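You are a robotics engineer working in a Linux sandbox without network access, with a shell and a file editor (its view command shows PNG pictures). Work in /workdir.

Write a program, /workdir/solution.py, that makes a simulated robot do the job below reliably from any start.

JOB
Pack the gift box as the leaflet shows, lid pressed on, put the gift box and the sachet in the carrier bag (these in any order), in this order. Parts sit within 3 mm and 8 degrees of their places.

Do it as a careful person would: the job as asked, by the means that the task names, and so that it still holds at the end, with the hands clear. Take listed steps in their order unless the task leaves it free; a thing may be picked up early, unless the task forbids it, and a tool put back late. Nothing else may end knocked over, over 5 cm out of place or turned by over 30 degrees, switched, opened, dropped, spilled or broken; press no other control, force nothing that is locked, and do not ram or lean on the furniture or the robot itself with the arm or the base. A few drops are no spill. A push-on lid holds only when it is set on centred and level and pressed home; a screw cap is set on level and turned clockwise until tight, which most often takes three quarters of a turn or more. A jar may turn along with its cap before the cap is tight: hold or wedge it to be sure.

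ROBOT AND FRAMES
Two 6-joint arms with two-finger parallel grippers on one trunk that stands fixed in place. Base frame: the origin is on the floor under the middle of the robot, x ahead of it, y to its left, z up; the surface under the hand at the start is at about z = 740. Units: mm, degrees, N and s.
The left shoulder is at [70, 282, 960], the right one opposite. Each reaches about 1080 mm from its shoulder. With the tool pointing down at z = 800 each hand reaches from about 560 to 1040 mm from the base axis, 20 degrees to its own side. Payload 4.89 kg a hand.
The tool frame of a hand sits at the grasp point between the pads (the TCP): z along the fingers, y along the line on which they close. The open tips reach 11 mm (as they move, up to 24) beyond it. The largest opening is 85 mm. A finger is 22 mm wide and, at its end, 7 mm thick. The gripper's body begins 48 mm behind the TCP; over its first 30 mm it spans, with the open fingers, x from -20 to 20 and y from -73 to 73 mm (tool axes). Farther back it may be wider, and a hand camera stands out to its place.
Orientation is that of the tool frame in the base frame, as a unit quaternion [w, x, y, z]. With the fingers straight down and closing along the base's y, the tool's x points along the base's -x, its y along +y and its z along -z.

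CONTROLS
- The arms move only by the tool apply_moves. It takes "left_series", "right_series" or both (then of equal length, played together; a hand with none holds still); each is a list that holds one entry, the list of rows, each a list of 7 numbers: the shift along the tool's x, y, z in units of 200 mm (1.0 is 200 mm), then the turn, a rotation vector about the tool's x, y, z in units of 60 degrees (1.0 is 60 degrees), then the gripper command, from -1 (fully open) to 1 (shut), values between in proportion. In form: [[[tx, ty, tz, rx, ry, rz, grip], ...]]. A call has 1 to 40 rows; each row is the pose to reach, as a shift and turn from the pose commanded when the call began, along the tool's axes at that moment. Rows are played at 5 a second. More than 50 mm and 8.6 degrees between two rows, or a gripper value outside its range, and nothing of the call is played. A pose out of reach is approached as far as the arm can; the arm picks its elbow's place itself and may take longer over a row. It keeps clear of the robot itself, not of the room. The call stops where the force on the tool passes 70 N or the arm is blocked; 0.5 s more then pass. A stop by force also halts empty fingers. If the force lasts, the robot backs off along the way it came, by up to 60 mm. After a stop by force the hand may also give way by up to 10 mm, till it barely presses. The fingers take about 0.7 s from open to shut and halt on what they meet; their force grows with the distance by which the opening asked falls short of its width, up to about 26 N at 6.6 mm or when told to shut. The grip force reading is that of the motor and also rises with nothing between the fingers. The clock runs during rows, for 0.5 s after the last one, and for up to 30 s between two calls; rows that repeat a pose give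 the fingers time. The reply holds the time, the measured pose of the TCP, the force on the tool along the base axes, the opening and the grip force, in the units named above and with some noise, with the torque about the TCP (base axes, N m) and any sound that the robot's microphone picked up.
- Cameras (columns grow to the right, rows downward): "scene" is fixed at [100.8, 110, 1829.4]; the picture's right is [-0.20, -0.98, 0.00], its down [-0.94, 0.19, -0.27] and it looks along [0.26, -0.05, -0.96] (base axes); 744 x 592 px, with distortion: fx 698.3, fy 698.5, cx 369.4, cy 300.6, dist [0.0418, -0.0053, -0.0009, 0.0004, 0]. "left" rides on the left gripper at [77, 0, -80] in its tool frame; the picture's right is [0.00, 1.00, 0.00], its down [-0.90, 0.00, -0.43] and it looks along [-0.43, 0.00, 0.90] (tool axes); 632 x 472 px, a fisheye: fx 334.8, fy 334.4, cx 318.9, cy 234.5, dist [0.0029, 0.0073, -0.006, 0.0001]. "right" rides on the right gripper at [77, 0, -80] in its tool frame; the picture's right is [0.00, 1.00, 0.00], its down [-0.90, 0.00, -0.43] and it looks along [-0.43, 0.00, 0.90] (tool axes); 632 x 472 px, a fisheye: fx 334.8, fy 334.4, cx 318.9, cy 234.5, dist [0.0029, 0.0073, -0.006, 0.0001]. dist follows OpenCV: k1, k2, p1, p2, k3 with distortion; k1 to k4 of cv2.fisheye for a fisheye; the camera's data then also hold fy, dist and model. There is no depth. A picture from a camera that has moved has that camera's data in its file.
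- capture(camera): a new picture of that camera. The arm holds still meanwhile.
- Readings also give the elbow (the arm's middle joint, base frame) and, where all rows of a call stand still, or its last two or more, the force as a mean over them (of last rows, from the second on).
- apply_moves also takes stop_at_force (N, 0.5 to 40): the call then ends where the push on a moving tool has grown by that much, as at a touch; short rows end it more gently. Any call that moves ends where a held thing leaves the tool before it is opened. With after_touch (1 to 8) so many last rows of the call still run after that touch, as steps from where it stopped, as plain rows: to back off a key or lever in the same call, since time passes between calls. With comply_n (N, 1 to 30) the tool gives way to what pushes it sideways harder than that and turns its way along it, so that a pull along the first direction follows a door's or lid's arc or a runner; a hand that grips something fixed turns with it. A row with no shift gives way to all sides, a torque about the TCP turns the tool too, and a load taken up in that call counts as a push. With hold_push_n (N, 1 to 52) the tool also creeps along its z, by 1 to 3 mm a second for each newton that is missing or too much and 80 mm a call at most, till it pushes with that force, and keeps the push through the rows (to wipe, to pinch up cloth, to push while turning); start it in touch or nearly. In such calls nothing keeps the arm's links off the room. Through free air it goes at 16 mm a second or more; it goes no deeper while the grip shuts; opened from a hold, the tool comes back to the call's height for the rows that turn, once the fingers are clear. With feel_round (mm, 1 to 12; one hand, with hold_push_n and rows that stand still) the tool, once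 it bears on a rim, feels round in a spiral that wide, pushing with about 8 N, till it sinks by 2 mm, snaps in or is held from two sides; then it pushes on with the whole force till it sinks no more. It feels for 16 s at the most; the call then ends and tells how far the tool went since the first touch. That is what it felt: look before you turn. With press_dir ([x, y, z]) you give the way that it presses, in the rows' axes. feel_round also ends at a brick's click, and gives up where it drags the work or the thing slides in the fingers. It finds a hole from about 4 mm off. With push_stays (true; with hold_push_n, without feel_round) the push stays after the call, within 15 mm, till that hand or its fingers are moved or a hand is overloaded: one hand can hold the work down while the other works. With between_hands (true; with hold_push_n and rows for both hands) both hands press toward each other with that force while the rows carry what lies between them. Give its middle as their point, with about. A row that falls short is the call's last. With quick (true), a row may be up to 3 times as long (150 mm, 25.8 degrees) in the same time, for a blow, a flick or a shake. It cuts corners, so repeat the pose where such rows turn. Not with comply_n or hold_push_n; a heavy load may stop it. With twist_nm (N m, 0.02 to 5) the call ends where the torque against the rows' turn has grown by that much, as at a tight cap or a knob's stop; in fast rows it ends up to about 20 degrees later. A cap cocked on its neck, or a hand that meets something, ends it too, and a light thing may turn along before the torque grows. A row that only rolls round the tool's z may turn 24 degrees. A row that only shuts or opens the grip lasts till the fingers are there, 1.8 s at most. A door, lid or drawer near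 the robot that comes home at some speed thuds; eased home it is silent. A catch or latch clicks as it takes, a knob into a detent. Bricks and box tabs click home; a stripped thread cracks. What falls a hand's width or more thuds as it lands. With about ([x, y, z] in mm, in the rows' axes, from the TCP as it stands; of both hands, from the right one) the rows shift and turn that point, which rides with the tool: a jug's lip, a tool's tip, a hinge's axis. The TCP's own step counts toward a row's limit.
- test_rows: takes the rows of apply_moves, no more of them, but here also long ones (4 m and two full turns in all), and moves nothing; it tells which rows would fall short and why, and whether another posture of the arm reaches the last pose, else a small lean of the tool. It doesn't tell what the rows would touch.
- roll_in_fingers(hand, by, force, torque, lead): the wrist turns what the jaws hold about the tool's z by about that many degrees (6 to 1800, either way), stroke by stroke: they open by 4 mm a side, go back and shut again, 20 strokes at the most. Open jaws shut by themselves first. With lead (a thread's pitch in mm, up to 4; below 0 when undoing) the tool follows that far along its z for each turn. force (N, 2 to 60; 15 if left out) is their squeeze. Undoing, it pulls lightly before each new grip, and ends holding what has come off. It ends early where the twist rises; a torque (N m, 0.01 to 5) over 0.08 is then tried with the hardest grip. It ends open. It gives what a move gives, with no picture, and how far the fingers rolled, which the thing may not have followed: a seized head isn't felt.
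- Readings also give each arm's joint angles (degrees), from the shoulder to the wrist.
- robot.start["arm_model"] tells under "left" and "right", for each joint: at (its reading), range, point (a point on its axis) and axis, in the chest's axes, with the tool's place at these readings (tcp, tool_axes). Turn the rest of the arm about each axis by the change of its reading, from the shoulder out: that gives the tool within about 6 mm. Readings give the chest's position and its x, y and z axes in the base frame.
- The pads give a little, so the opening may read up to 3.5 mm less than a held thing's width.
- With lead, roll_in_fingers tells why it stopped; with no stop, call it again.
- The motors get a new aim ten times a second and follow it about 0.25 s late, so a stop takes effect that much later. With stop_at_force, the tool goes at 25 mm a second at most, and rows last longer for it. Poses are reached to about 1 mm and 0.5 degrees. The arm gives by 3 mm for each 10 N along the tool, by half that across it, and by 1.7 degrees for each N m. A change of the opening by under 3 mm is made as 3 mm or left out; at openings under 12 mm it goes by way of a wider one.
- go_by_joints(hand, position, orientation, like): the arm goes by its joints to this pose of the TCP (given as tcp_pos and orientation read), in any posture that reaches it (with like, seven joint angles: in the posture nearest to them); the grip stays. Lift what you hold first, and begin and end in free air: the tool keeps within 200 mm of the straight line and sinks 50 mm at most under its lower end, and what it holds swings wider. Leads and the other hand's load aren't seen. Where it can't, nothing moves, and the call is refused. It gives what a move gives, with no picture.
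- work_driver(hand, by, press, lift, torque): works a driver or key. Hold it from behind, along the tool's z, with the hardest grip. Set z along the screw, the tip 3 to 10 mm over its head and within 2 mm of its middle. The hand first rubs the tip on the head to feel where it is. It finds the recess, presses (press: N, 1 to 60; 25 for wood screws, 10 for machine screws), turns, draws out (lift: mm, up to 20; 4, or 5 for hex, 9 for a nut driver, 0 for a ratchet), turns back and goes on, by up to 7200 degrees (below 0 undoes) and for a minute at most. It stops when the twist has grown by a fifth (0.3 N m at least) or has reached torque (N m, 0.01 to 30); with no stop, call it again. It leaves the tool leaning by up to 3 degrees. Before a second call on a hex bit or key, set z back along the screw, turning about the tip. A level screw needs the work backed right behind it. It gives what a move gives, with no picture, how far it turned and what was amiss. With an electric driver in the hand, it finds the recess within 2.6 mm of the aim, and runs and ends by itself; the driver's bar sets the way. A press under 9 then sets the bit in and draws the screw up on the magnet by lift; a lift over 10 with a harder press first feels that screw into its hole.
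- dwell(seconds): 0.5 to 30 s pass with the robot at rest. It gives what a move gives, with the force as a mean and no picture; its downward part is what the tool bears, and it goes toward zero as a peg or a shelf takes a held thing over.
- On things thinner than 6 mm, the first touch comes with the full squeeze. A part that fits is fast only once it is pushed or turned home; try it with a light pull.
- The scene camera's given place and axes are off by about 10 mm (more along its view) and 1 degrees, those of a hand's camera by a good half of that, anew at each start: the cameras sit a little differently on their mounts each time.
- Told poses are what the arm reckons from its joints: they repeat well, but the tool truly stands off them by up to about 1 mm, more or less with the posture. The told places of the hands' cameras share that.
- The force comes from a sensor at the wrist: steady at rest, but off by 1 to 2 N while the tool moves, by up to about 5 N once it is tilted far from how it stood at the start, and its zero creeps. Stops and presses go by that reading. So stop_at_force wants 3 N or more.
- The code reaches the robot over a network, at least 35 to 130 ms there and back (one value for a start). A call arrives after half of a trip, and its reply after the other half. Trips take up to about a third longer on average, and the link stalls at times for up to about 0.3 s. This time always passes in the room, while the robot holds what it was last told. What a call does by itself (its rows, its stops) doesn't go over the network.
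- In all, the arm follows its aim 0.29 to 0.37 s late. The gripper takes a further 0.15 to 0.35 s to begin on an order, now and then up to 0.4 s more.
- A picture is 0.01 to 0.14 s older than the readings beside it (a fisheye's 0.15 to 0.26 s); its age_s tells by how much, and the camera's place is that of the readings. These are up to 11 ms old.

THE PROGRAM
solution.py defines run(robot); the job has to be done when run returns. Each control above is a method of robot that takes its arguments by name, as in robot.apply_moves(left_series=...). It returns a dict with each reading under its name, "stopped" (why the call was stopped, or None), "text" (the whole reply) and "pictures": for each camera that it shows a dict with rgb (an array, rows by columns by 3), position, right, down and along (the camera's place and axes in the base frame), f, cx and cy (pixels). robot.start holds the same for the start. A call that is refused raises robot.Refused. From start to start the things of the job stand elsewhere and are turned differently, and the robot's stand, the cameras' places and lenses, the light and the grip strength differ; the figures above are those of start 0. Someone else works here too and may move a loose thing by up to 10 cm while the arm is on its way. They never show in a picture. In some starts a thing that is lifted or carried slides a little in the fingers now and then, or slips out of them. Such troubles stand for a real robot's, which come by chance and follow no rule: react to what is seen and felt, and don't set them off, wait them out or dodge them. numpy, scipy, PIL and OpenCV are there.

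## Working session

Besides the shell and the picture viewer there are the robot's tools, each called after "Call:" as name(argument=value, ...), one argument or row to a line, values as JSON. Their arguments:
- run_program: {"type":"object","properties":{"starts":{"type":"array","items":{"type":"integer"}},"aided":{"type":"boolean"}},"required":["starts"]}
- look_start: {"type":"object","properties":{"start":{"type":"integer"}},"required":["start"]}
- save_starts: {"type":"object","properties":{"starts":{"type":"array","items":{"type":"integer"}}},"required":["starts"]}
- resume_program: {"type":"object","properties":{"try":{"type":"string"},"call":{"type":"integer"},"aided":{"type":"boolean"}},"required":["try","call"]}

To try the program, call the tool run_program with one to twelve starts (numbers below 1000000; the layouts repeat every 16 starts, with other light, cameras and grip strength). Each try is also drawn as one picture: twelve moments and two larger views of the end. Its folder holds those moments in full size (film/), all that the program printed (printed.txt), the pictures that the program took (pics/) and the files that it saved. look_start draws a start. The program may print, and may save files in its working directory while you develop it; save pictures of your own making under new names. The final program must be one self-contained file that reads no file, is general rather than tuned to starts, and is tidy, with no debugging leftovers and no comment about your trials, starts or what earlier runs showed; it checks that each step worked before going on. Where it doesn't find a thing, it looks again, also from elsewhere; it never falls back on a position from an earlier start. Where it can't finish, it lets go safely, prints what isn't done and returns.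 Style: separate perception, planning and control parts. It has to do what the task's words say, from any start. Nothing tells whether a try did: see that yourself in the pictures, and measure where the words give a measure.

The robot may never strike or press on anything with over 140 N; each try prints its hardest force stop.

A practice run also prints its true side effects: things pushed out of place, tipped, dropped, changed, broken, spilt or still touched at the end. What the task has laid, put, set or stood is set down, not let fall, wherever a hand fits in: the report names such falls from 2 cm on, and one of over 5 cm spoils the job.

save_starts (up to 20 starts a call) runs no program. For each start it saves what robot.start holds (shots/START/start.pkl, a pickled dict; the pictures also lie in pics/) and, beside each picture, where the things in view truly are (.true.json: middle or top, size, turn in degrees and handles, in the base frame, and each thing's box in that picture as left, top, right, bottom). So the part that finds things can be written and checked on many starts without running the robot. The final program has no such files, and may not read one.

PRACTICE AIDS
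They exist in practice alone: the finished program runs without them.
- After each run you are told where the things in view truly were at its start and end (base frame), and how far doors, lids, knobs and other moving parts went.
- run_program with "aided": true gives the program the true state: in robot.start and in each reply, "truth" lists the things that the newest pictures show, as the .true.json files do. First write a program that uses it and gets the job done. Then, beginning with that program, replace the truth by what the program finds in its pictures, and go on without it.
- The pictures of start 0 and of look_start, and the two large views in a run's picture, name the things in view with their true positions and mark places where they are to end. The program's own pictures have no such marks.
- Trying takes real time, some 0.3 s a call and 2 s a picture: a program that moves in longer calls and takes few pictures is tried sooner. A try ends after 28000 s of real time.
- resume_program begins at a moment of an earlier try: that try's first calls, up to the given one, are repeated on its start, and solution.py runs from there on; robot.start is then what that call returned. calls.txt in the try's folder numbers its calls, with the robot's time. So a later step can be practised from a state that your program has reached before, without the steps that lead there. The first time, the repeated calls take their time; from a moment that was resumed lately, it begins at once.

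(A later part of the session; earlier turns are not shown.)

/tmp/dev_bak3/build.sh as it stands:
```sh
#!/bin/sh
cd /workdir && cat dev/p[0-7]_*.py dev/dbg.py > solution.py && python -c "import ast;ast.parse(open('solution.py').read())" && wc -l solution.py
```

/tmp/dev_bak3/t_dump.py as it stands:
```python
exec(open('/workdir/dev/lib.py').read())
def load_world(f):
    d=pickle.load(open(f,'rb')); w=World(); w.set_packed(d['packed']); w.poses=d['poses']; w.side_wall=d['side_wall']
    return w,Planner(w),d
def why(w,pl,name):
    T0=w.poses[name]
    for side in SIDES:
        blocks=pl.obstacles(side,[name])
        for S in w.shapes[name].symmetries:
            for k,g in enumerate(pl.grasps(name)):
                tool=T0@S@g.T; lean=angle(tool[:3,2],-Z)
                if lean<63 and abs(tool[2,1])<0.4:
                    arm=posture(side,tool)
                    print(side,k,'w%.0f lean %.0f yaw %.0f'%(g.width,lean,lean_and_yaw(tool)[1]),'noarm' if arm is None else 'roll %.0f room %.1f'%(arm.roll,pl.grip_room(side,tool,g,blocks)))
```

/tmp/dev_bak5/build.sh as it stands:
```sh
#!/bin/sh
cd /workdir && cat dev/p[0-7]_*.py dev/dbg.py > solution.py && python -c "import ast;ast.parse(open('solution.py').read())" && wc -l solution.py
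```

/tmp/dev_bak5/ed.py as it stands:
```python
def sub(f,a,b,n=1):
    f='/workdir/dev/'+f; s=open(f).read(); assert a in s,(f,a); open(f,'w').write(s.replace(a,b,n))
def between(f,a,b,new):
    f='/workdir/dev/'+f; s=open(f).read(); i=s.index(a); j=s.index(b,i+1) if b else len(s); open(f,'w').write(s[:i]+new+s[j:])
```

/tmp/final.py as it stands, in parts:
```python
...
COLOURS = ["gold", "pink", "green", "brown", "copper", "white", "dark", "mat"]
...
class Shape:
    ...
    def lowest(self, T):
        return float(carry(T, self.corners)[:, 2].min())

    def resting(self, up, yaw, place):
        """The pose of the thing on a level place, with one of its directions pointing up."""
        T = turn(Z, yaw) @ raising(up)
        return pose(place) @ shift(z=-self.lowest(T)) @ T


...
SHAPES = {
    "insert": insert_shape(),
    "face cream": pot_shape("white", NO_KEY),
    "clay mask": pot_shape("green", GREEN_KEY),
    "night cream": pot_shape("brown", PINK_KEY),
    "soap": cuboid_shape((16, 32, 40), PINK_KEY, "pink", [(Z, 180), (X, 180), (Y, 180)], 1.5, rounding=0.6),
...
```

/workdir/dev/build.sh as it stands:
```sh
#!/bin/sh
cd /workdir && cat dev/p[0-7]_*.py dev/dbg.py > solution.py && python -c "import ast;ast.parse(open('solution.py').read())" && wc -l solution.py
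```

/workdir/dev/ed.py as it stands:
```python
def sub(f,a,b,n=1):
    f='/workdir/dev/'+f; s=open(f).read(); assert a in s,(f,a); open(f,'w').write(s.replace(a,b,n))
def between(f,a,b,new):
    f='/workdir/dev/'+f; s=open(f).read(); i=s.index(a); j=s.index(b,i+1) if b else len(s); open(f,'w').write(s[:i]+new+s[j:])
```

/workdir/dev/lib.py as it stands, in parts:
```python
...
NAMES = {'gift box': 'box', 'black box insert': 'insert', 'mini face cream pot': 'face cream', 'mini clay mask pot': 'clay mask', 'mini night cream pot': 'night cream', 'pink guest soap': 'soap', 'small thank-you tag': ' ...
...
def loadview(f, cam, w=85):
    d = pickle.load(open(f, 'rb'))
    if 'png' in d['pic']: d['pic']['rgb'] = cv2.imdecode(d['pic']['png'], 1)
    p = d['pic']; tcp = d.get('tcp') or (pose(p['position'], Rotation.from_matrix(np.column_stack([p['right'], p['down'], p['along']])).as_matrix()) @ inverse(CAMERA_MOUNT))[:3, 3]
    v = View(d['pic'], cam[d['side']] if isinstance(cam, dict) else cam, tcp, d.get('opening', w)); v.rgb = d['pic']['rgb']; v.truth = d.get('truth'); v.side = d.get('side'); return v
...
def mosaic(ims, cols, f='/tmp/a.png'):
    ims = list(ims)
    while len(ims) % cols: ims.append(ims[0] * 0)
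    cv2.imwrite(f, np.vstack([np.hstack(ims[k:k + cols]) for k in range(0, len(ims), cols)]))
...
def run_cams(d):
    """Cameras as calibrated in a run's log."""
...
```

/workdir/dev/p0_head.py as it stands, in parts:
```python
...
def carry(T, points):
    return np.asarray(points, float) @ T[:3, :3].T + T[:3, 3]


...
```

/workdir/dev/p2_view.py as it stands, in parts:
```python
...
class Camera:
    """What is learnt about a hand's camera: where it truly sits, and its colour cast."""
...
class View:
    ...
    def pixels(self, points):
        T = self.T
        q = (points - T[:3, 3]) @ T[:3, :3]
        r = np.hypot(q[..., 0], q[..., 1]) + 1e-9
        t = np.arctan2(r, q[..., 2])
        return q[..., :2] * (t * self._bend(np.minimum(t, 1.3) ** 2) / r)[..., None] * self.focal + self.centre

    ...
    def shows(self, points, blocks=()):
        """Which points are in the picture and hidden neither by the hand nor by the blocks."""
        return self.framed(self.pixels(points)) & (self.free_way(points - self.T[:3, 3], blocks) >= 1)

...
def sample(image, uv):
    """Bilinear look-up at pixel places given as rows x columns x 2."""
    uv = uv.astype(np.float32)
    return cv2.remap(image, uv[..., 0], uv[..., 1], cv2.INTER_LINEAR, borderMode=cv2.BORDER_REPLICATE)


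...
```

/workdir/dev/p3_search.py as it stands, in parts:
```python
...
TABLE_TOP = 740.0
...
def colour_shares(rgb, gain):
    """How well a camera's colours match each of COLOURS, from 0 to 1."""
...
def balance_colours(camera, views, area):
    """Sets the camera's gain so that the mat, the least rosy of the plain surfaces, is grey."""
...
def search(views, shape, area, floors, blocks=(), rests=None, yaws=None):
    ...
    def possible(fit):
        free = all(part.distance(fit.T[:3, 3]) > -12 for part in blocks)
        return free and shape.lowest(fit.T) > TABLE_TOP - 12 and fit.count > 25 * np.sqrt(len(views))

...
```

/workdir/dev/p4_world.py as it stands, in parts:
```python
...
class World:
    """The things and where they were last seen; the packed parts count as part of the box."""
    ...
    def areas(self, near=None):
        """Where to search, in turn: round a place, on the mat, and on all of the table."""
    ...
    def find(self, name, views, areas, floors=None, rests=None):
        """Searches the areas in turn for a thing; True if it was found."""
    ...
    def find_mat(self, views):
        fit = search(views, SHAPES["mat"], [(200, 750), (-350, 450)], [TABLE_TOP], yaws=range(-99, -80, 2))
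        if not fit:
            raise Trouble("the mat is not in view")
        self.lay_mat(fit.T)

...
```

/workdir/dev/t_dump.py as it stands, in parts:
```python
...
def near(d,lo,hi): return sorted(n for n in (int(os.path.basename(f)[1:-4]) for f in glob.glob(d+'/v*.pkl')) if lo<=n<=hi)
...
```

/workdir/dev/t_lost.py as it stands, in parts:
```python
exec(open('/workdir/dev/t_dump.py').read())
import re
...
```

```bash
cd /workdir; grep -v "^#" runs/033_start161/log.txt | head -12 | cut -c1-200; grep -v "^#" runs/033_start165/log.txt | head -44 | cut -c1-200; cat dev/lib.py | head -70; sed -n 20,60p dev/t_dump.py
```

```text
===== find the things 0 
proposals 2
TROUBLE the mat is not in view w014.pkl 
===== find the things 1 recover
===== find the things 1 
proposals 4
TROUBLE the mat is not in view w029.pkl 
===== find the things 2 recover
===== find the things 2 
proposals 2
TROUBLE the mat is not in view w044.pkl 
===== find the things 3 recover
===== find the things 0 
proposals 4
proposals 7
proposals 19
TROUBLE the box is not in view w014.pkl 
===== find the things 1 recover
===== find the things 1 
proposals 5
proposals 9
proposals 13
TROUBLE the box is not in view w029.pkl 
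===== find the things 2 recover
===== find the things 2 
proposals 6
TROUBLE the mat is not in view w044.pkl 
===== find the things 3 recover
===== find the things 3 
proposals 4
proposals 7
proposals 8
TROUBLE the box is not in view w059.pkl 
===== find the things 4 recover
===== find the things 4 
proposals 4
proposals 9
box refit 4 [np.float64(0.93)] 369 col 1.01 moved [ 0.03 -0.02 -0.05] err [  0.5  -8.4 -12.3] tilt 2.0
proposals 22
insert refit 4 [np.float64(0.87)] 1089 col 1.00 moved [-0.02 -0.04 -0.09] err [-1.8 -7.1 -8.4] tilt 1.0
calibration starts 1 support 0.93
  again [ 0.01  0.01 -0.    0.   -0.   -0.  ] support 0.93
calibrated left [ -0.74  -5.58 -11.86   0.01  -0.18  -0.48] [0.] [1.08 1.03 1.07] [array([-0.9,  0.4,  0.1]), array([-0.6,  0.7, -0.1])]
mat fixture 0.58 [396.95  51.1  743.39] -92.85791177824386 [-0.   1.1 -7.6]
leaflet fixture 0.80 [ 654.55 -146.57  873.12] -89.4924190590157 [-20.4   1.4   0.1]
box refit 5 [np.float64(0.9), np.float64(0.9)] 989 col 0.98 moved [-0.29 -0.58  0.02] err [-0.9  0.1 -0.1] tilt 0.0
insert refit 5 [np.float64(0.92), np.float64(0.91)] 1473 col 1.01 moved [-0.16 -0.28 -0.2 ] err [-1.1  0.1 -0.1] tilt 0.0
proposals 54
lid refit 5 [np.float64(0.85), np.float64(0.85)] 400 col 0.98 moved [ 0.12 -0.01  0.02] err [-0.4 -0.3 -0.6] tilt 180.0
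rim -79 0 upright -1.00
proposals 30
sachet refit 5 [np.float64(0.76), np.float64(0.77)] 491 col 0.95 moved [ 0.02  0.04 -0.34] err [-1.2  0.3 -0.4] tilt 0.0
proposals 17
clay mask refit 5 [np.float64(0.76), np.float64(0.76)] 654 col 0.96 moved [ 0.07 -0.11 -0.42] err [-1.   0.7 -0.1] tilt 0.0
proposals 19
night cream refit 5 [np.float64(0.78), np.float64(0.78), np.float64(0.5)] 698 col 0.90 moved [-0.05  0.01 -0.69] err [-0.9  0.5 -0. ] tilt 0.0
import glob, pickle, json, sys, time, os
src = ''.join(open(f).read() for f in sorted(glob.glob('/workdir/dev/p[0-9]*_*.py')))
exec(compile(src, 'sol', 'exec'), globals())
np.set_printoptions(precision=2, suppress=True, linewidth=170)
NAMES = {'gift box': 'box', 'black box insert': 'insert', 'mini face cream pot': 'face cream', 'mini clay mask pot': 'clay mask', 'mini night cream pot': 'night cream', 'pink guest soap': 'soap', 'small thank-you tag': 'tag', 'gold box lid': 'lid', 'sachet': 'sachet', 'carrier bag': 'bag'}
def truth_of(s):
    out = {}
    for c in ('scene', 'left', 'right'):
        for t in json.load(open(f'/workdir/shots/{s % 16}/pics/000_{c}.true.json'))['things']:
            if t['name'] in NAMES: out.setdefault(NAMES[t['name']], t)
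    return out
def tpose(t): return pose(t['centre']) @ turn(Z, t.get('yaw', -90))
def toolpose(st, h):
    q = st[h + '_orientation']; return pose(st[h + '_tcp_pos'], Rotation.from_quat(list(q[1:]) + [q[0]]).as_matrix())
def loadview(f, cam, w=85):
    d = pickle.load(open(f, 'rb'))
    if 'png' in d['pic']: d['pic']['rgb'] = cv2.imdecode(d['pic']['png'], 1)
    p = d['pic']; tcp = d.get('tcp') or (pose(p['position'], Rotation.from_matrix(np.column_stack([p['right'], p['down'], p['along']])).as_matrix()) @ inverse(CAMERA_MOUNT))[:3, 3]
    v = View(d['pic'], cam[d['side']] if isinstance(cam, dict) else cam, tcp, d.get('opening', w)); v.rgb = d['pic']['rgb']; v.truth = d.get('truth'); v.side = d.get('side'); return v
def overlay(view, items, scale=3, size=None, centre=None, gamma=0.8, blocks=()):
    im = cv2.resize((255 * np.clip(view.raw / 255, 0, 1) ** gamma).astype(np.uint8)[..., ::-1].copy(), None, fx=scale, fy=scale, interpolation=cv2.INTER_CUBIC)
    for shape, T in items:
        e = find_edges(view, shape, T, 1.5, blocks)
        for uv, w, o in zip(view.pixels(e.points), e.weight / e.expected, e.offset):
            cv2.circle(im, tuple(int(round(x * 4)) for x in (uv + 0.5) * scale - 0.5), 4, (0, 255, 0) if w > 0.3 and abs(o) < 1 else (0, 0, 255), -1, shift=2)
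    if size:
        c = (view.pixels(items[0][1][:3, 3]) if centre is None else np.array(centre)) * scale
        im = cv2.getRectSubPix(im, size, (float(c[0]), float(c[1])))
    return im
def mosaic(ims, cols, f='/tmp/a.png'):
    ims = list(ims)
    while len(ims) % cols: ims.append(ims[0] * 0)
    cv2.imwrite(f, np.vstack([np.hstack(ims[k:k + cols]) for k in range(0, len(ims), cols)]))
def survey_dir(s): return glob.glob(f'/workdir/runs/0[01][09]_start{s}')[0]
def survey(s, cams=None):
    cams = cams or {'left': Camera(), 'right': Camera()}
    V = [loadview(f, cams) for f in sorted(glob.glob(survey_dir(s) + '/v*.pkl'))]
    tr = {}
    for v in V:
        for t in v.truth:
            tr.setdefault({**NAMES, 'gift kit board': 'mat', 'gift box leaflet': 'leaflet'}.get(t['name'], t['name']), t)
    return cams, V[:7], V[7:], tr
def calibrated(s):
    c = pickle.load(open('/workdir/dev/cal_survey.pkl', 'rb'))[s]
    return survey(s, {h: Camera(T, margin=2) for h, T in c.items()})
def true_pose(n, t):
    T = tpose(t)
    if n == 'mat': T[2, 3] = 743
    if n == 'leaflet': T = shift(-23, 0, 1) @ T @ turn(X, 60)
    return T
QUIET = [True]
def LOG(*a, **k):
    if not QUIET[0]: print(*a, **k)
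def ERR(name, T): return T[:3, 3].round(1)
def true_world(s):
    """World from the survey pictures of start s (16..31)."""
    f = f'/workdir/dev/world{s}.pkl'
    w = World()
    if not os.path.exists(f):
        cams, VL, VR, tr = calibrated(s)
        balance_colours(cams['left'], VL[:4], [(250, 600), (-100, 350)])
        for n in ('mat', 'leaflet'): w.poses[n] = true_pose(n, tr[n])
        w.poses['bag'] = true_pose('bag', tr['bag'])
        for n in ['box', 'insert', 'lid', 'sachet', 'clay mask', 'night cream', 'soap', 'face cream', 'tag']:
            assert w.find(n, VL, w.areas(tr[n]['centre'])[(1 if n in ('box', 'insert', 'lid', 'sachet') else 0):]), n
        pickle.dump(w.poses, open(f, 'wb'))
    w.poses = pickle.load(open(f, 'rb')); w.side_wall = w.poses['bag'][1, 3] - 262
    return w
def run_cams(d):
    """Cameras as calibrated in a run's log."""
    reaches = np.geomspace(0.6 * step ** 2 + 1, 2.5, 4)
    for s,T in propose(ev,sh,floor,sh.rests,None,B):
        f=fit_shape(V,sh,T,slack,reaches,B)
        print('%.2f'%s,T[:3,3],'%.0f'%heading(T[:3,0]),T[:3,2], '->', f.T[:3,3], '%.0f %.2f col %.2f'%(heading(f.T[:3,0]),f.support,colour_match(V,sh,f.T,B)),f.count)
    return ev
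def colours_at(V,sh,T,B=()):
    for v in V:
        pts=carry(T,sh.paints[:,:3]); nn=sh.paints[:,3:6]@T[:3,:3].T
        seen=v.shows(pts,[*B,*[b.moved(T) for b in sh.blinds]])&((unit(v.T[:3, 3] - pts) * nn).sum(1) > 0.25)
        rgb=sample(v.raw,v.pixels(pts)[None])[0]; s=colour_shares(rgb,v.camera.gain)
        for c in set(sh.paints[:,6].astype(int)):
            m=seen&(sh.paints[:,6]==c)
            if m.any(): print(COLOURS[c], m.sum(), s[m,c].mean().round(2), np.median(np.array(tints(rgb[m]*v.camera.gain)),1), end=' | ')
        print()
```

```bash
cd /workdir; cat > /tmp/q.py <<'E'
exec(open('/workdir/dev/t_dump.py').read())
ims=[]
for d in ('/workdir/runs/033_start161','/workdir/runs/033_start165'):
    N=near(d,0,14); cam=Camera(); V=[loadview(d+'/v%03d.pkl'%n,cam) for n in N]
    balance_colours(cam,V,[(250, 600), (-100, 350)]); print(N,cam.gain)
    for v in V[1:3]:
        ims.append(cv2.resize(v.rgb[...,::-1],None,fx=.5,fy=.5,interpolation=cv2.INTER_AREA))
        s=colour_shares(v.raw,cam.gain)[...,COLOURS.index('mat')]
        ims.append(cv2.resize(np.dstack([(s*255).astype(np.uint8)]*3),None,fx=.5,fy=.5,interpolation=cv2.INTER_AREA))
mosaic(ims,4)
E
python3 /tmp/q.py
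```

```text
[5, 8, 11, 14] [0.93 0.88 0.92]
[5, 8, 11, 14] [0.99 0.94 0.97]
```

View /tmp/a.png

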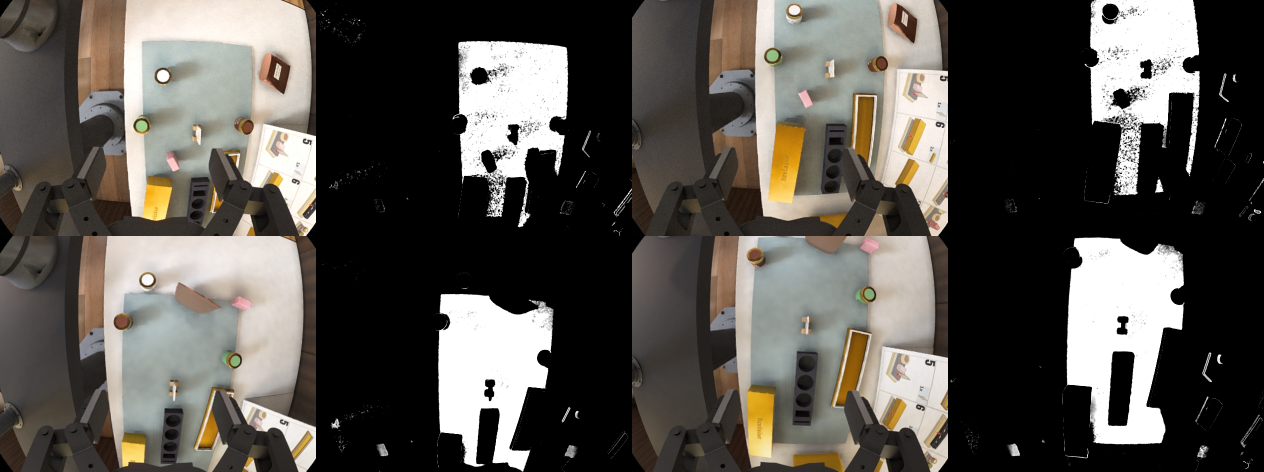

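```bash
cd /workdir; cat > dev/t_first.py <<'E'
exec(open('/workdir/dev/t_dump.py').read())
import re
def first(d):
    L=open(d+'/log.txt').read().split('\n')
    N=[int(x.split()[0][1:]) for x in L if ' capture left' in x][:4]
    cam=Camera(); V=[loadview(d+'/v%03d.pkl'%n,cam) for n in N]
    if len(V)<4 or not V[0].truth: return None
    tr={}
    for v in V:
        for t in v.truth: tr.setdefault({**NAMES,'gift kit board':'mat'}.get(t['name'],t['name']),t)
    w=World(); balance_colours(cam,V,[(250, 600), (-100, 350)])
    try: w.find_mat(V)
    except Trouble: return 'BAD  no mat'
    out=[]; ok=True
    if 'mat' in tr:
        e=(w.poses['mat'][:3,3]-tr['mat']['centre'])[:2]; out.append(e.round()); ok&=np.abs(e).max()<40
    for n in ('box','insert'):
        if not w.find(n,V,w.areas()): return 'BAD  no '+n
        e=w.poses[n][:3,3]-tr[n]['centre']; out.append(e.round()); ok&=np.abs(e).max()<30
    return ('ok   ' if ok else 'OFF  ')+' '.join(map(str,out))
part,parts=int(sys.argv[2]),int(sys.argv[3]); seen=set()
for d in sorted(glob.glob('/workdir/runs/'+sys.argv[1]))[::-1]:
    s=d.split('start')[1]
    if s in seen or not os.path.exists(d+'/v005.pkl'): continue
    seen.add(s)
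    if len(seen)%parts==part:
        t0=time.time(); r=first(d)
        if r: print(r,d[-12:],round(time.time()-t0),flush=True)
E
python3 dev/t_first.py "033_start16[15]" 0 1
python3 - <<'E'
exec(open('/workdir/dev/ed.py').read())
sub('p3_search.py','''        return free and shape.lowest(fit.T) > TABLE_TOP - 12 and fit.count > 25 * np.sqrt(len(views))''',
'''        sunk = shape.lowest(fit.T) < TABLE_TOP - 2 - 5 * views[0].camera.margin
        return free and not sunk and fit.count > 25 * np.sqrt(len(views))''')
E
(timeout 560 python3 dev/t_first.py "0[23]*" 0 2 > /tmp/f0.txt 2>&1 & timeout 560 python3 dev/t_first.py "0[23]*" 1 2 > /tmp/f1.txt 2>&1; wait); cat /tmp/f0.txt /tmp/f1.txt | cut -c1-4 | sort | uniq -c; grep -hv "^ok" /tmp/f0.txt /tmp/f1.txt; grep -h "start16[15]" /tmp/f?.txt
```

```text
BAD  no box 033_start165 5
BAD  no mat 033_start161 1
     83 ok  
ok   [ 1. -7.] [  4.  -8. -17.] [  0.  -7. -10.] 033_start165 8
ok   [-3. -4.] [ -2.  -6. -15.] [ -3.  -5. -13.] 033_start161 7
```

```bash
cd /workdir; sh dev/build.sh; grep -l CRASH runs/03[23]_*/log.txt
```

```text
2464 solution.py
```

Call:
run_program(
  starts=[172,173,174,175,176,177,178,179,180,181,182,183],
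  aided=true,
)

```text
start 172: the program ran to its end; ended at 630 s after 348 calls; force stops 0; side effects: none; picture: runs/034_start172/film.png
truly, at the start (base frame, mm): gift box middle [527.0, -85.0, 755.0], turned -92.0 degrees; black box insert middle [447.0, -82.0, 758.0], turned -92.0 degrees; mini face cream pot middle [319.0, 153.0, 763.0], turned 125.0 degrees; mini clay mask pot middle [514.0, 90.0, 766.0], turned 118.0 degrees; mini night cream pot middle [316.0, 93.0, 763.0], turned 169.0 degrees; pink guest soap middle [472.0, 288.0, 760.0], turned 137.0 degrees; small thank-you tag middle [448.0, 63.0, 766.0], turned -92.0 degrees; gold box lid middle [344.0, -75.0, 767.0], turned -92.0 degrees; carrier bag middle [481.0, -422.0, 802.0]; sachet middle [373.0, 262.0, 794.0], turned 98.0 degrees; lip balm leaflet middle [689.0, -25.0, 1480.0], turned -90.0 degrees
truly, at the end (base frame, mm): gift box middle [482.0, -441.0, 749.0], turned -90.0 degrees; black box insert middle [482.0, -440.0, 756.0], turned -90.0 degrees; mini face cream pot middle [482.0, -374.0, 764.0], turned -179.0 degrees; mini clay mask pot middle [481.0, -416.0, 764.0], turned 126.0 degrees; mini night cream pot middle [482.0, -458.0, 764.0], turned -173.0 degrees; pink guest soap middle [482.0, -494.0, 764.0], turned 90.0 degrees; gold box lid middle [482.0, -441.0, 770.0], turned -90.0 degrees; carrier bag middle [483.0, -422.0, 802.0]; sachet middle [482.0, -327.0, 788.0], turned 0.0 degrees; red tape gun middle [490.0, 627.0, 769.0], turned 10.0 degrees
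truly, parts that move: white carton right bottom flap turns from 90 (shut) to 0 (open) degrees: -0 at the start, -0 to -0 on the way, -0 at the end; white carton back bottom flap turns from 90 (shut) to 0 (open) degrees: 0 at the start, 0 to 0 on the way, 0 at the end; white carton right wall turns from 90 (shut) to 0 (open) degrees: 2 at the start, 2 to 2 on the way, 2 at the end; white carton back wall turns from 90 (shut) to 0 (open) degrees: 178 at the start, 178 to 178 on the way, 178 at the end
The job is done.

start 173: the program ran to its end; ended at 681 s after 377 calls; force stops 0; side effects: none; picture: runs/034_start173/film.png
truly, at the start (base frame, mm): gift box middle [491.0, -32.0, 755.0], turned -90.0 degrees; black box insert middle [411.0, -32.0, 758.0], turned -90.0 degrees; mini face cream pot middle [270.0, 132.0, 763.0], turned -169.0 degrees; mini clay mask pot middle [417.0, 225.0, 766.0], turned 1.0 degrees; mini night cream pot middle [298.0, 308.0, 766.0], turned -118.0 degrees; pink guest soap middle [459.0, 337.0, 760.0], turned 57.0 degrees; small thank-you tag middle [406.0, 113.0, 766.0], turned -90.0 degrees; gold box lid middle [309.0, -85.0, 767.0], turned -85.0 degrees; carrier bag middle [431.0, -372.0, 802.0]; sachet middle [545.0, 255.0, 794.0], turned -88.0 degrees; lip balm leaflet middle [639.0, 25.0, 1480.0], turned -90.0 degrees
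truly, at the end (base frame, mm): gift box middle [433.0, -392.0, 749.0], turned -89.0 degrees; black box insert middle [433.0, -391.0, 756.0], turned -89.0 degrees; mini face cream pot middle [431.0, -325.0, 764.0], turned -100.0 degrees; mini clay mask pot middle [432.0, -368.0, 764.0], turned -3.0 degrees; mini night cream pot middle [433.0, -410.0, 764.0], turned -159.0 degrees; pink guest soap middle [434.0, -445.0, 764.0], turned 91.0 degrees; small thank-you tag middle [434.0, -468.0, 764.0], turned -179.0 degrees; gold box lid middle [433.0, -392.0, 771.0], turned -89.0 degrees; carrier bag middle [434.0, -373.0, 802.0]; sachet middle [433.0, -279.0, 788.0], turned -180.0 degrees; red tape gun middle [440.0, 677.0, 769.0], turned 10.0 degrees; white carton right bottom flap middle [339.0, 908.0, 744.0], turned to -0.0 degrees (shut 90.0, open 0.0); white carton back bottom flap middle [335.0, 944.0, 751.0], turned to 0.0 degrees (shut 90.0, open 0.0); white carton right wall middle [421.0, 908.0, 744.0], turned to 2.0 degrees (shut 90.0, open 0.0); white carton back wall middle [421.0, 944.0, 751.0], turned to 178.0 degrees (shut 90.0, open 0.0)
truly, parts that move: white carton right bottom flap turns from 90 (shut) to 0 (open) degrees: -0 at the start, -0 to -0 on the way, -0 at the end; white carton back bottom flap turns from 90 (shut) to 0 (open) degrees: 0 at the start, 0 to 0 on the way, 0 at the end; white carton right wall turns from 90 (shut) to 0 (open) degrees: 2 at the start, 2 to 2 on the way, 2 at the end; white carton back wall turns from 90 (shut) to 0 (open) degrees: 178 at the start, 178 to 178 on the way, 178 at the end
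The job is done.

start 174: the program ran to its end; ended at 683 s after 372 calls; force stops 0; side effects: none; picture: runs/034_start174/film.png
truly, at the start (base frame, mm): gift box middle [591.0, -43.0, 755.0], turned -88.0 degrees; black box insert middle [511.0, -45.0, 758.0], turned -88.0 degrees; mini face cream pot middle [477.0, 194.0, 766.0], turned -74.0 degrees; mini clay mask pot middle [439.0, 72.0, 766.0], turned -83.0 degrees; mini night cream pot middle [620.0, 118.0, 766.0], turned -6.0 degrees; pink guest soap middle [357.0, 112.0, 748.0], turned 125.0 degrees; small thank-you tag middle [502.0, 99.0, 766.0], turned -88.0 degrees; gold box lid middle [402.0, -93.0, 767.0], turned -76.0 degrees; carrier bag middle [531.0, -372.0, 802.0]; sachet middle [559.0, 289.0, 794.0], turned 156.0 degrees; lip balm leaflet middle [739.0, 25.0, 1480.0], turned -90.0 degrees
truly, at the end (base frame, mm): gift box middle [532.0, -391.0, 749.0], turned -90.0 degrees; black box insert middle [532.0, -390.0, 756.0], turned -90.0 degrees; mini face cream pot middle [532.0, -325.0, 764.0], turned -78.0 degrees; mini clay mask pot middle [532.0, -366.0, 764.0], turned -82.0 degrees; mini night cream pot middle [532.0, -408.0, 764.0], turned 3.0 degrees; pink guest soap middle [533.0, -444.0, 764.0], turned 90.0 degrees; small thank-you tag middle [532.0, -467.0, 764.0], turned 180.0 degrees; gold box lid middle [532.0, -391.0, 771.0], turned -90.0 degrees; carrier bag middle [533.0, -373.0, 802.0]; sachet middle [534.0, -277.0, 788.0], turned -180.0 degrees; red tape gun middle [540.0, 677.0, 769.0], turned 10.0 degrees
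truly, parts that move: white carton right bottom flap turns from 90 (shut) to 0 (open) degrees: -0 at the start, -0 to -0 on the way, -0 at the end; white carton back bottom flap turns from 90 (shut) to 0 (open) degrees: 0 at the start, 0 to 0 on the way, 0 at the end
The job is done.

start 175: the program ran to its end; ended at 642 s after 375 calls; force stops 0; side effects: none; picture: runs/034_start175/film.png
truly, at the start (base frame, mm): gift box middle [541.0, 68.0, 755.0], turned -90.0 degrees; black box insert middle [461.0, 68.0, 758.0], turned -90.0 degrees; mini face cream pot middle [526.0, 220.0, 766.0], turned 112.0 degrees; mini clay mask pot middle [554.0, 428.0, 764.0], turned 28.0 degrees; mini night cream pot middle [325.0, 304.0, 764.0], turned 101.0 degrees; pink guest soap middle [473.0, 373.0, 766.0], turned -167.0 degrees; small thank-you tag middle [456.0, 213.0, 766.0], turned -90.0 degrees; gold box lid middle [378.0, 68.0, 767.0], turned -90.0 degrees; carrier bag middle [481.0, -272.0, 802.0]; sachet middle [564.0, 298.0, 794.0], turned -100.0 degrees; lip balm leaflet middle [689.0, 125.0, 1480.0], turned -90.0 degrees
truly, at the end (base frame, mm): gift box middle [482.0, -291.0, 749.0], turned -89.0 degrees; gold box lid middle [482.0, -291.0, 770.0], turned -90.0 degrees; carrier bag middle [483.0, -272.0, 802.0]; sachet middle [482.0, -175.0, 788.0], turned -179.0 degrees; red tape gun middle [490.0, 777.0, 769.0], turned 10.0 degrees
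The job is done.

start 176: the program ran to its end; ended at 791 s after 440 calls; force stops 0; side effects: none; picture: runs/034_start176/film.png
truly, at the start (base frame, mm): gift box middle [488.0, 34.0, 755.0], turned -88.0 degrees; black box insert middle [408.0, 32.0, 758.0], turned -88.0 degrees; mini face cream pot middle [375.0, 288.0, 766.0], turned 140.0 degrees; mini clay mask pot middle [403.0, 352.0, 766.0], turned -93.0 degrees; mini night cream pot middle [313.0, 206.0, 766.0], turned 148.0 degrees; pink guest soap middle [529.0, 174.0, 766.0], turned -165.0 degrees; small thank-you tag middle [398.0, 176.0, 766.0], turned -88.0 degrees; gold box lid middle [297.0, -2.0, 767.0], turned -78.0 degrees; carrier bag middle [431.0, -322.0, 802.0]; sachet middle [616.0, 324.0, 752.0], turned -113.0 degrees; gift box leaflet middle [667.0, -30.0, 873.0], turned -91.0 degrees
truly, at the end (base frame, mm): gift box middle [433.0, -341.0, 749.0], turned -89.0 degrees; gold box lid middle [432.0, -341.0, 771.0], turned -90.0 degrees; carrier bag middle [434.0, -323.0, 802.0]; sachet middle [434.0, -227.0, 788.0], turned -180.0 degrees; red tape gun middle [440.0, 727.0, 769.0], turned 10.0 degrees
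truly, parts that move: white carton right bottom flap turns from 90 (shut) to 0 (open) degrees: -0 at the start, -0 to -0 on the way, -0 at the end
Trying to pack the face cream: the face cream is not where it was.
The job is done.

start 177: the program ran to its end; ended at 719 s after 401 calls; force stops 0; side effects: none; picture: runs/034_start177/film.png
truly, at the start (base frame, mm): gift box middle [532.0, 3.0, 755.0], turned -89.0 degrees; black box insert middle [461.0, -62.0, 758.0], turned 90.0 degrees; mini face cream pot middle [367.0, 268.0, 766.0], turned 140.0 degrees; mini clay mask pot middle [325.0, 169.0, 766.0], turned 8.0 degrees; mini night cream pot middle [554.0, 165.0, 766.0], turned 36.0 degrees; pink guest soap middle [391.0, 84.0, 766.0], turned -153.0 degrees; small thank-you tag middle [445.0, 146.0, 766.0], turned -89.0 degrees; gold box lid middle [349.0, -65.0, 767.0], turned 82.0 degrees; carrier bag middle [481.0, -372.0, 802.0]; sachet middle [657.0, 294.0, 752.0], turned -105.0 degrees
truly, at the end (base frame, mm): gift box middle [482.0, -390.0, 749.0], turned -90.0 degrees; gold box lid middle [482.0, -390.0, 770.0], turned 89.0 degrees; carrier bag middle [483.0, -372.0, 802.0]; sachet middle [484.0, -277.0, 788.0], turned -180.0 degrees; red tape gun middle [490.0, 677.0, 769.0], turned 10.0 degrees
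truly, parts that move: white carton right bottom flap turns from 90 (shut) to 0 (open) degrees: -0 at the start, -0 to -0 on the way, -0 at the end; white carton back bottom flap turns from 90 (shut) to 0 (open) degrees: 0 at the start, 0 to 0 on the way, 0 at the end; white carton right wall turns from 90 (shut) to 0 (open) degrees: 2 at the start, 2 to 2 on the way, 2 at the end
The job is done.

start 178: the program ran to its end; ended at 648 s after 353 calls; force stops 0; side effects: none; picture: runs/034_start178/film.png
truly, at the start (base frame, mm): gift box middle [613.0, -43.0, 755.0], turned -96.0 degrees; black box insert middle [511.0, 18.0, 758.0], turned -90.0 degrees; mini face cream pot middle [588.0, 379.0, 764.0], turned -148.0 degrees; mini clay mask pot middle [368.0, 152.0, 763.0], turned 99.0 degrees; mini night cream pot middle [438.0, 256.0, 766.0], turned 146.0 degrees; pink guest soap middle [387.0, 279.0, 766.0], turned -155.0 degrees; small thank-you tag middle [506.0, 163.0, 766.0], turned -90.0 degrees; gold box lid middle [428.0, 18.0, 767.0], turned -90.0 degrees; carrier bag middle [531.0, -322.0, 802.0]; sachet middle [620.0, 245.0, 794.0], turned 61.0 degrees; lip balm leaflet middle [739.0, 75.0, 1480.0], turned -90.0 degrees
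truly, at the end (base frame, mm): gift box middle [531.0, -340.0, 749.0], turned -90.0 degrees; black box insert middle [531.0, -340.0, 756.0], turned -91.0 degrees; mini face cream pot middle [531.0, -274.0, 764.0], turned -123.0 degrees; mini clay mask pot middle [530.0, -316.0, 764.0], turned 108.0 degrees; gold box lid middle [531.0, -341.0, 771.0], turned -90.0 degrees; carrier bag middle [531.0, -322.0, 802.0]; sachet middle [531.0, -225.0, 788.0], turned 1.0 degrees; red tape gun middle [540.0, 727.0, 769.0], turned 10.0 degrees
The job is done.

start 179: the program ran to its end; ended at 658 s after 372 calls; force stops 0; side effects: none; picture: runs/034_start179/film.png
truly, at the start (base frame, mm): gift box middle [601.0, -104.0, 755.0], turned 83.0 degrees; black box insert middle [504.0, -123.0, 758.0], turned -92.0 degrees; mini face cream pot middle [388.0, 38.0, 766.0], turned 48.0 degrees; mini clay mask pot middle [530.0, 159.0, 766.0], turned 30.0 degrees; mini night cream pot middle [443.0, 99.0, 766.0], turned -102.0 degrees; pink guest soap middle [599.0, 65.0, 766.0], turned 64.0 degrees; small thank-you tag middle [503.0, 22.0, 766.0], turned -92.0 degrees; gold box lid middle [382.0, -151.0, 767.0], turned -102.0 degrees; carrier bag middle [531.0, -472.0, 802.0]; sachet middle [614.0, 175.0, 794.0], turned -86.0 degrees; gift box leaflet middle [766.0, -188.0, 873.0], turned -90.0 degrees
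truly, at the end (base frame, mm): gift box middle [532.0, -490.0, 749.0], turned 91.0 degrees; black box insert middle [532.0, -490.0, 756.0], turned -89.0 degrees; mini face cream pot middle [531.0, -424.0, 764.0], turned 63.0 degrees; mini clay mask pot middle [531.0, -466.0, 764.0], turned 47.0 degrees; mini night cream pot middle [532.0, -508.0, 764.0], turned -91.0 degrees; pink guest soap middle [533.0, -544.0, 764.0], turned 91.0 degrees; small thank-you tag middle [532.0, -567.0, 764.0], turned -179.0 degrees; gold box lid middle [532.0, -491.0, 771.0], turned -89.0 degrees; carrier bag middle [534.0, -472.0, 802.0]; sachet middle [533.0, -376.0, 788.0], turned -179.0 degrees; red tape gun middle [540.0, 577.0, 769.0], turned 10.0 degrees
truly, parts that move: white carton right bottom flap turns from 90 (shut) to 0 (open) degrees: -0 at the start, -0 to -0 on the way, -0 at the end; white carton back bottom flap turns from 90 (shut) to 0 (open) degrees: 0 at the start, 0 to 0 on the way, 0 at the end; white carton right wall turns from 90 (shut) to 0 (open) degrees: 2 at the start, 2 to 2 on the way, 2 at the end; white carton back wall turns from 90 (shut) to 0 (open) degrees: 178 at the start, 178 to 178 on the way, 178 at the end
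Trying to find the things: there is no room to look at the box from all sides.
The job is done.

start 180: the program ran to its end; ended at 686 s after 375 calls; force stops 0; side effects: none; picture: runs/034_start180/film.png
truly, at the start (base frame, mm): gift box middle [542.0, -48.0, 755.0], turned -90.0 degrees; black box insert middle [457.0, -72.0, 758.0], turned 82.0 degrees; mini face cream pot middle [323.0, 246.0, 763.0], turned 156.0 degrees; mini clay mask pot middle [554.0, 89.0, 766.0], turned 160.0 degrees; mini night cream pot middle [484.0, 159.0, 766.0], turned -98.0 degrees; pink guest soap middle [475.0, 44.0, 766.0], turned 117.0 degrees; small thank-you tag middle [457.0, 97.0, 766.0], turned -90.0 degrees; gold box lid middle [336.0, -126.0, 766.0], turned 82.0 degrees; carrier bag middle [481.0, -372.0, 802.0]; sachet middle [512.0, 254.0, 794.0], turned 148.0 degrees; lip balm leaflet middle [689.0, 25.0, 1480.0], turned -90.0 degrees
truly, at the end (base frame, mm): gold box lid middle [483.0, -391.0, 770.0], turned 90.0 degrees; carrier bag middle [483.0, -372.0, 802.0]; sachet middle [484.0, -278.0, 788.0], turned -180.0 degrees; red tape gun middle [490.0, 677.0, 769.0], turned 10.0 degrees
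truly, parts that move: white carton right bottom flap turns from 90 (shut) to 0 (open) degrees: -0 at the start, -0 to -0 on the way, -0 at the end; white carton back bottom flap turns from 90 (shut) to 0 (open) degrees: 0 at the start, 0 to 0 on the way, 0 at the end; white carton right wall turns from 90 (shut) to 0 (open) degrees: 2 at the start, 2 to 2 on the way, 2 at the end
The job is done.

start 181: the program ran to its end; ended at 686 s after 377 calls; force stops 0; side effects: none; picture: runs/034_start181/film.png
truly, at the start (base frame, mm): gift box middle [497.0, 5.0, 755.0], turned 81.0 degrees; black box insert middle [388.0, -39.0, 758.0], turned -93.0 degrees; mini face cream pot middle [334.0, 337.0, 760.0], turned -135.0 degrees; mini clay mask pot middle [518.0, 175.0, 766.0], turned 166.0 degrees; mini night cream pot middle [284.0, 253.0, 766.0], turned -40.0 degrees; pink guest soap middle [536.0, 300.0, 766.0], turned -108.0 degrees; small thank-you tag middle [390.0, 106.0, 766.0], turned -93.0 degrees; gold box lid middle [286.0, -127.0, 767.0], turned -95.0 degrees; carrier bag middle [431.0, -372.0, 802.0]; sachet middle [424.0, 297.0, 794.0], turned 152.0 degrees; lip balm leaflet middle [639.0, 25.0, 1480.0], turned -90.0 degrees; travel set leaflet middle [744.0, 25.0, 1480.0], turned -90.0 degrees
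truly, at the end (base frame, mm): gift box middle [432.0, -390.0, 749.0], turned 91.0 degrees; black box insert middle [432.0, -390.0, 756.0], turned -89.0 degrees; mini clay mask pot middle [432.0, -366.0, 764.0], turned -172.0 degrees; mini night cream pot middle [432.0, -409.0, 764.0], turned -58.0 degrees; pink guest soap middle [433.0, -444.0, 764.0], turned -89.0 degrees; small thank-you tag middle [433.0, -467.0, 764.0], turned -179.0 degrees; gold box lid middle [432.0, -390.0, 770.0], turned -90.0 degrees; carrier bag middle [433.0, -372.0, 802.0]; sachet middle [433.0, -276.0, 788.0], turned -180.0 degrees; red tape gun middle [440.0, 677.0, 769.0], turned 10.0 degrees
truly, parts that move: white carton right bottom flap turns from 90 (shut) to 0 (open) degrees: -0 at the start, -0 to -0 on the way, -0 at the end; white carton back bottom flap turns from 90 (shut) to 0 (open) degrees: 0 at the start, 0 to 0 on the way, 0 at the end; white carton right wall turns from 90 (shut) to 0 (open) degrees: 2 at the start, 2 to 2 on the way, 2 at the end; white carton back wall turns from 90 (shut) to 0 (open) degrees: 178 at the start, 178 to 178 on the way, 178 at the end
The job is done.

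start 182: the program ran to its end; ended at 671 s after 380 calls; force stops 0; side effects: none; picture: runs/034_start182/film.png
truly, at the start (base frame, mm): gift box middle [535.0, 2.0, 755.0], turned -92.0 degrees; black box insert middle [455.0, 5.0, 758.0], turned -92.0 degrees; mini face cream pot middle [325.0, 274.0, 763.0], turned 98.0 degrees; mini clay mask pot middle [340.0, 153.0, 766.0], turned -61.0 degrees; mini night cream pot middle [520.0, 154.0, 766.0], turned -68.0 degrees; pink guest soap middle [397.0, 135.0, 766.0], turned 41.0 degrees; small thank-you tag middle [455.0, 150.0, 766.0], turned -92.0 degrees; gold box lid middle [372.0, 8.0, 767.0], turned -92.0 degrees; carrier bag middle [481.0, -322.0, 802.0]; sachet middle [518.0, 340.0, 794.0], turned -119.0 degrees; lip balm leaflet middle [689.0, 75.0, 1480.0], turned -90.0 degrees
truly, at the end (base frame, mm): gift box middle [482.0, -342.0, 749.0], turned -90.0 degrees; gold box lid middle [482.0, -342.0, 770.0], turned -90.0 degrees; carrier bag middle [486.0, -322.0, 802.0]; sachet middle [485.0, -227.0, 788.0], turned 1.0 degrees; red tape gun middle [490.0, 727.0, 769.0], turned 10.0 degrees
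truly, parts that move: white carton right bottom flap turns from 90 (shut) to 0 (open) degrees: -0 at the start, -0 to -0 on the way, -0 at the end
The job is done.

start 183: the program ran to its end; ended at 712 s after 382 calls; force stops 0; side effects: none; picture: runs/034_start183/film.png
truly, at the start (base frame, mm): gift box middle [533.0, 9.0, 755.0], turned 95.0 degrees; black box insert middle [465.0, -40.0, 758.0], turned -88.0 degrees; mini face cream pot middle [457.0, 286.0, 766.0], turned -119.0 degrees; mini clay mask pot middle [316.0, 257.0, 763.0], turned -148.0 degrees; mini night cream pot middle [385.0, 323.0, 763.0], turned 9.0 degrees; pink guest soap middle [350.0, 193.0, 766.0], turned -149.0 degrees; small thank-you tag middle [455.0, 104.0, 766.0], turned -88.0 degrees; gold box lid middle [365.0, -76.0, 767.0], turned 110.0 degrees; carrier bag middle [481.0, -372.0, 802.0]; sachet middle [574.0, 310.0, 794.0], turned -175.0 degrees; lip balm leaflet middle [689.0, 25.0, 1480.0], turned -90.0 degrees
truly, at the end (base frame, mm): gift box middle [483.0, -391.0, 749.0], turned 91.0 degrees; gold box lid middle [483.0, -391.0, 771.0], turned 91.0 degrees; carrier bag middle [484.0, -371.0, 802.0]; sachet middle [484.0, -277.0, 788.0], turned 0.0 degrees; red tape gun middle [490.0, 677.0, 769.0], turned 10.0 degrees; white carton right bottom flap middle [389.0, 908.0, 744.0], turned to -0.0 degrees (shut 90.0, open 0.0); white carton right wall middle [471.0, 908.0, 744.0], turned to 2.0 degrees (shut 90.0, open 0.0)
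truly, parts that move: white carton right bottom flap turns from 90 (shut) to 0 (open) degrees: -0 at the start, -0 to -0 on the way, -0 at the end; white carton back bottom flap turns from 90 (shut) to 0 (open) degrees: 0 at the start, 0 to 0 on the way, 0 at the end; white carton right wall turns from 90 (shut) to 0 (open) degrees: 2 at the start, 2 to 2 on the way, 2 at the end
The job is done.
```

```bash
cd /workdir; grep -n -B14 "TROUBLE there is no room to look" runs/034_start179/log.txt | cut -c1-230 | grep -v capture | tail -12; cat > /tmp/q.py <<'E'
exec(open('/workdir/dev/t_dump.py').read())
ims=[]
for s in range(160,176):
    d=glob.glob('/workdir/runs/03[34]_start%d'%(s if s!=161 else 177))[0]
    L=open(d+'/log.txt').read().split('\n')
    i=next(k for k,l in enumerate(L) if l.startswith('leaflet fixture'))
    N=[int(x.split()[0][1:]) for x in L[:i] if ' capture left' in x][-2:]
    cams=run_cams(d); V=[loadview(d+'/v%03d.pkl'%n,cams) for n in N]
    nums=[float(x) for x in L[i].replace('[',' ').replace(']',' ').split()[3:7]]
    T=SHAPES['leaflet'].resting(SHAPES['leaflet'].rests[0][0],nums[3],(nums[0],nums[1],TABLE_TOP)); T[:3,3]=nums[:3]
    g=np.stack(np.meshgrid(np.linspace(-210,210,400),np.linspace(150,-150,285),0),-1)[:,:,0]
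    P=carry(T,g); best=None
    out=np.zeros((285,400,3)); sc=np.zeros((285,400))
    for v in V:
        uv=v.pixels(P); ok=v.shows(P.reshape(-1,3)).reshape(285,400)/np.linalg.norm(P-v.T[:3,3],axis=-1)
        im=sample(v.rgb.astype(np.float32),uv); m=ok>sc; out[m]=im[m]; sc=np.maximum(sc,ok)
    ims.append(out[...,::-1].astype(np.uint8).copy())
mosaic(ims,4)
E
python3 /tmp/q.py
```

```text
10-#13 t20.9 left  [360.4, -90.2, 1000.0] F [0.0, -0.1, -0.5] w 85.1 0.1  
12-proposals 5
13-proposals 12
14-box refit 4 [np.float64(0.84), np.float64(0.75)] 111 col 0.82 moved [-1.99  0.26  3.72] err [-10.5 -60.5  -0. ] tilt 0.0
15-proposals 27
16-insert refit 4 [np.float64(0.88), np.float64(0.76)] 311 col 0.89 moved [-1.92  0.57  5.04] err [-1.8 -1.2 -0.1] tilt 0.0
17-#16 t35.0 left  [482.3, -111.6, 915.4] F [-0.5, -0.7, 0.5] w 85.1 0.0  
18-#17 t37.7 left  [502.0, -114.3, 902.7] F [0.1, -0.2, 1.1] w 85.1 0.0  
20-#20 t43.0 left  [590.2, -84.1, 869.4] F [-1.4, -0.4, -0.4] w 85.1 0.1  
22-#23 t48.8 left  [577.0, -145.9, 859.7] F [0.2, -0.4, 0.3] w 85.1 0.0  
24:TROUBLE there is no room to look at the box from all sides w024.pkl 
```

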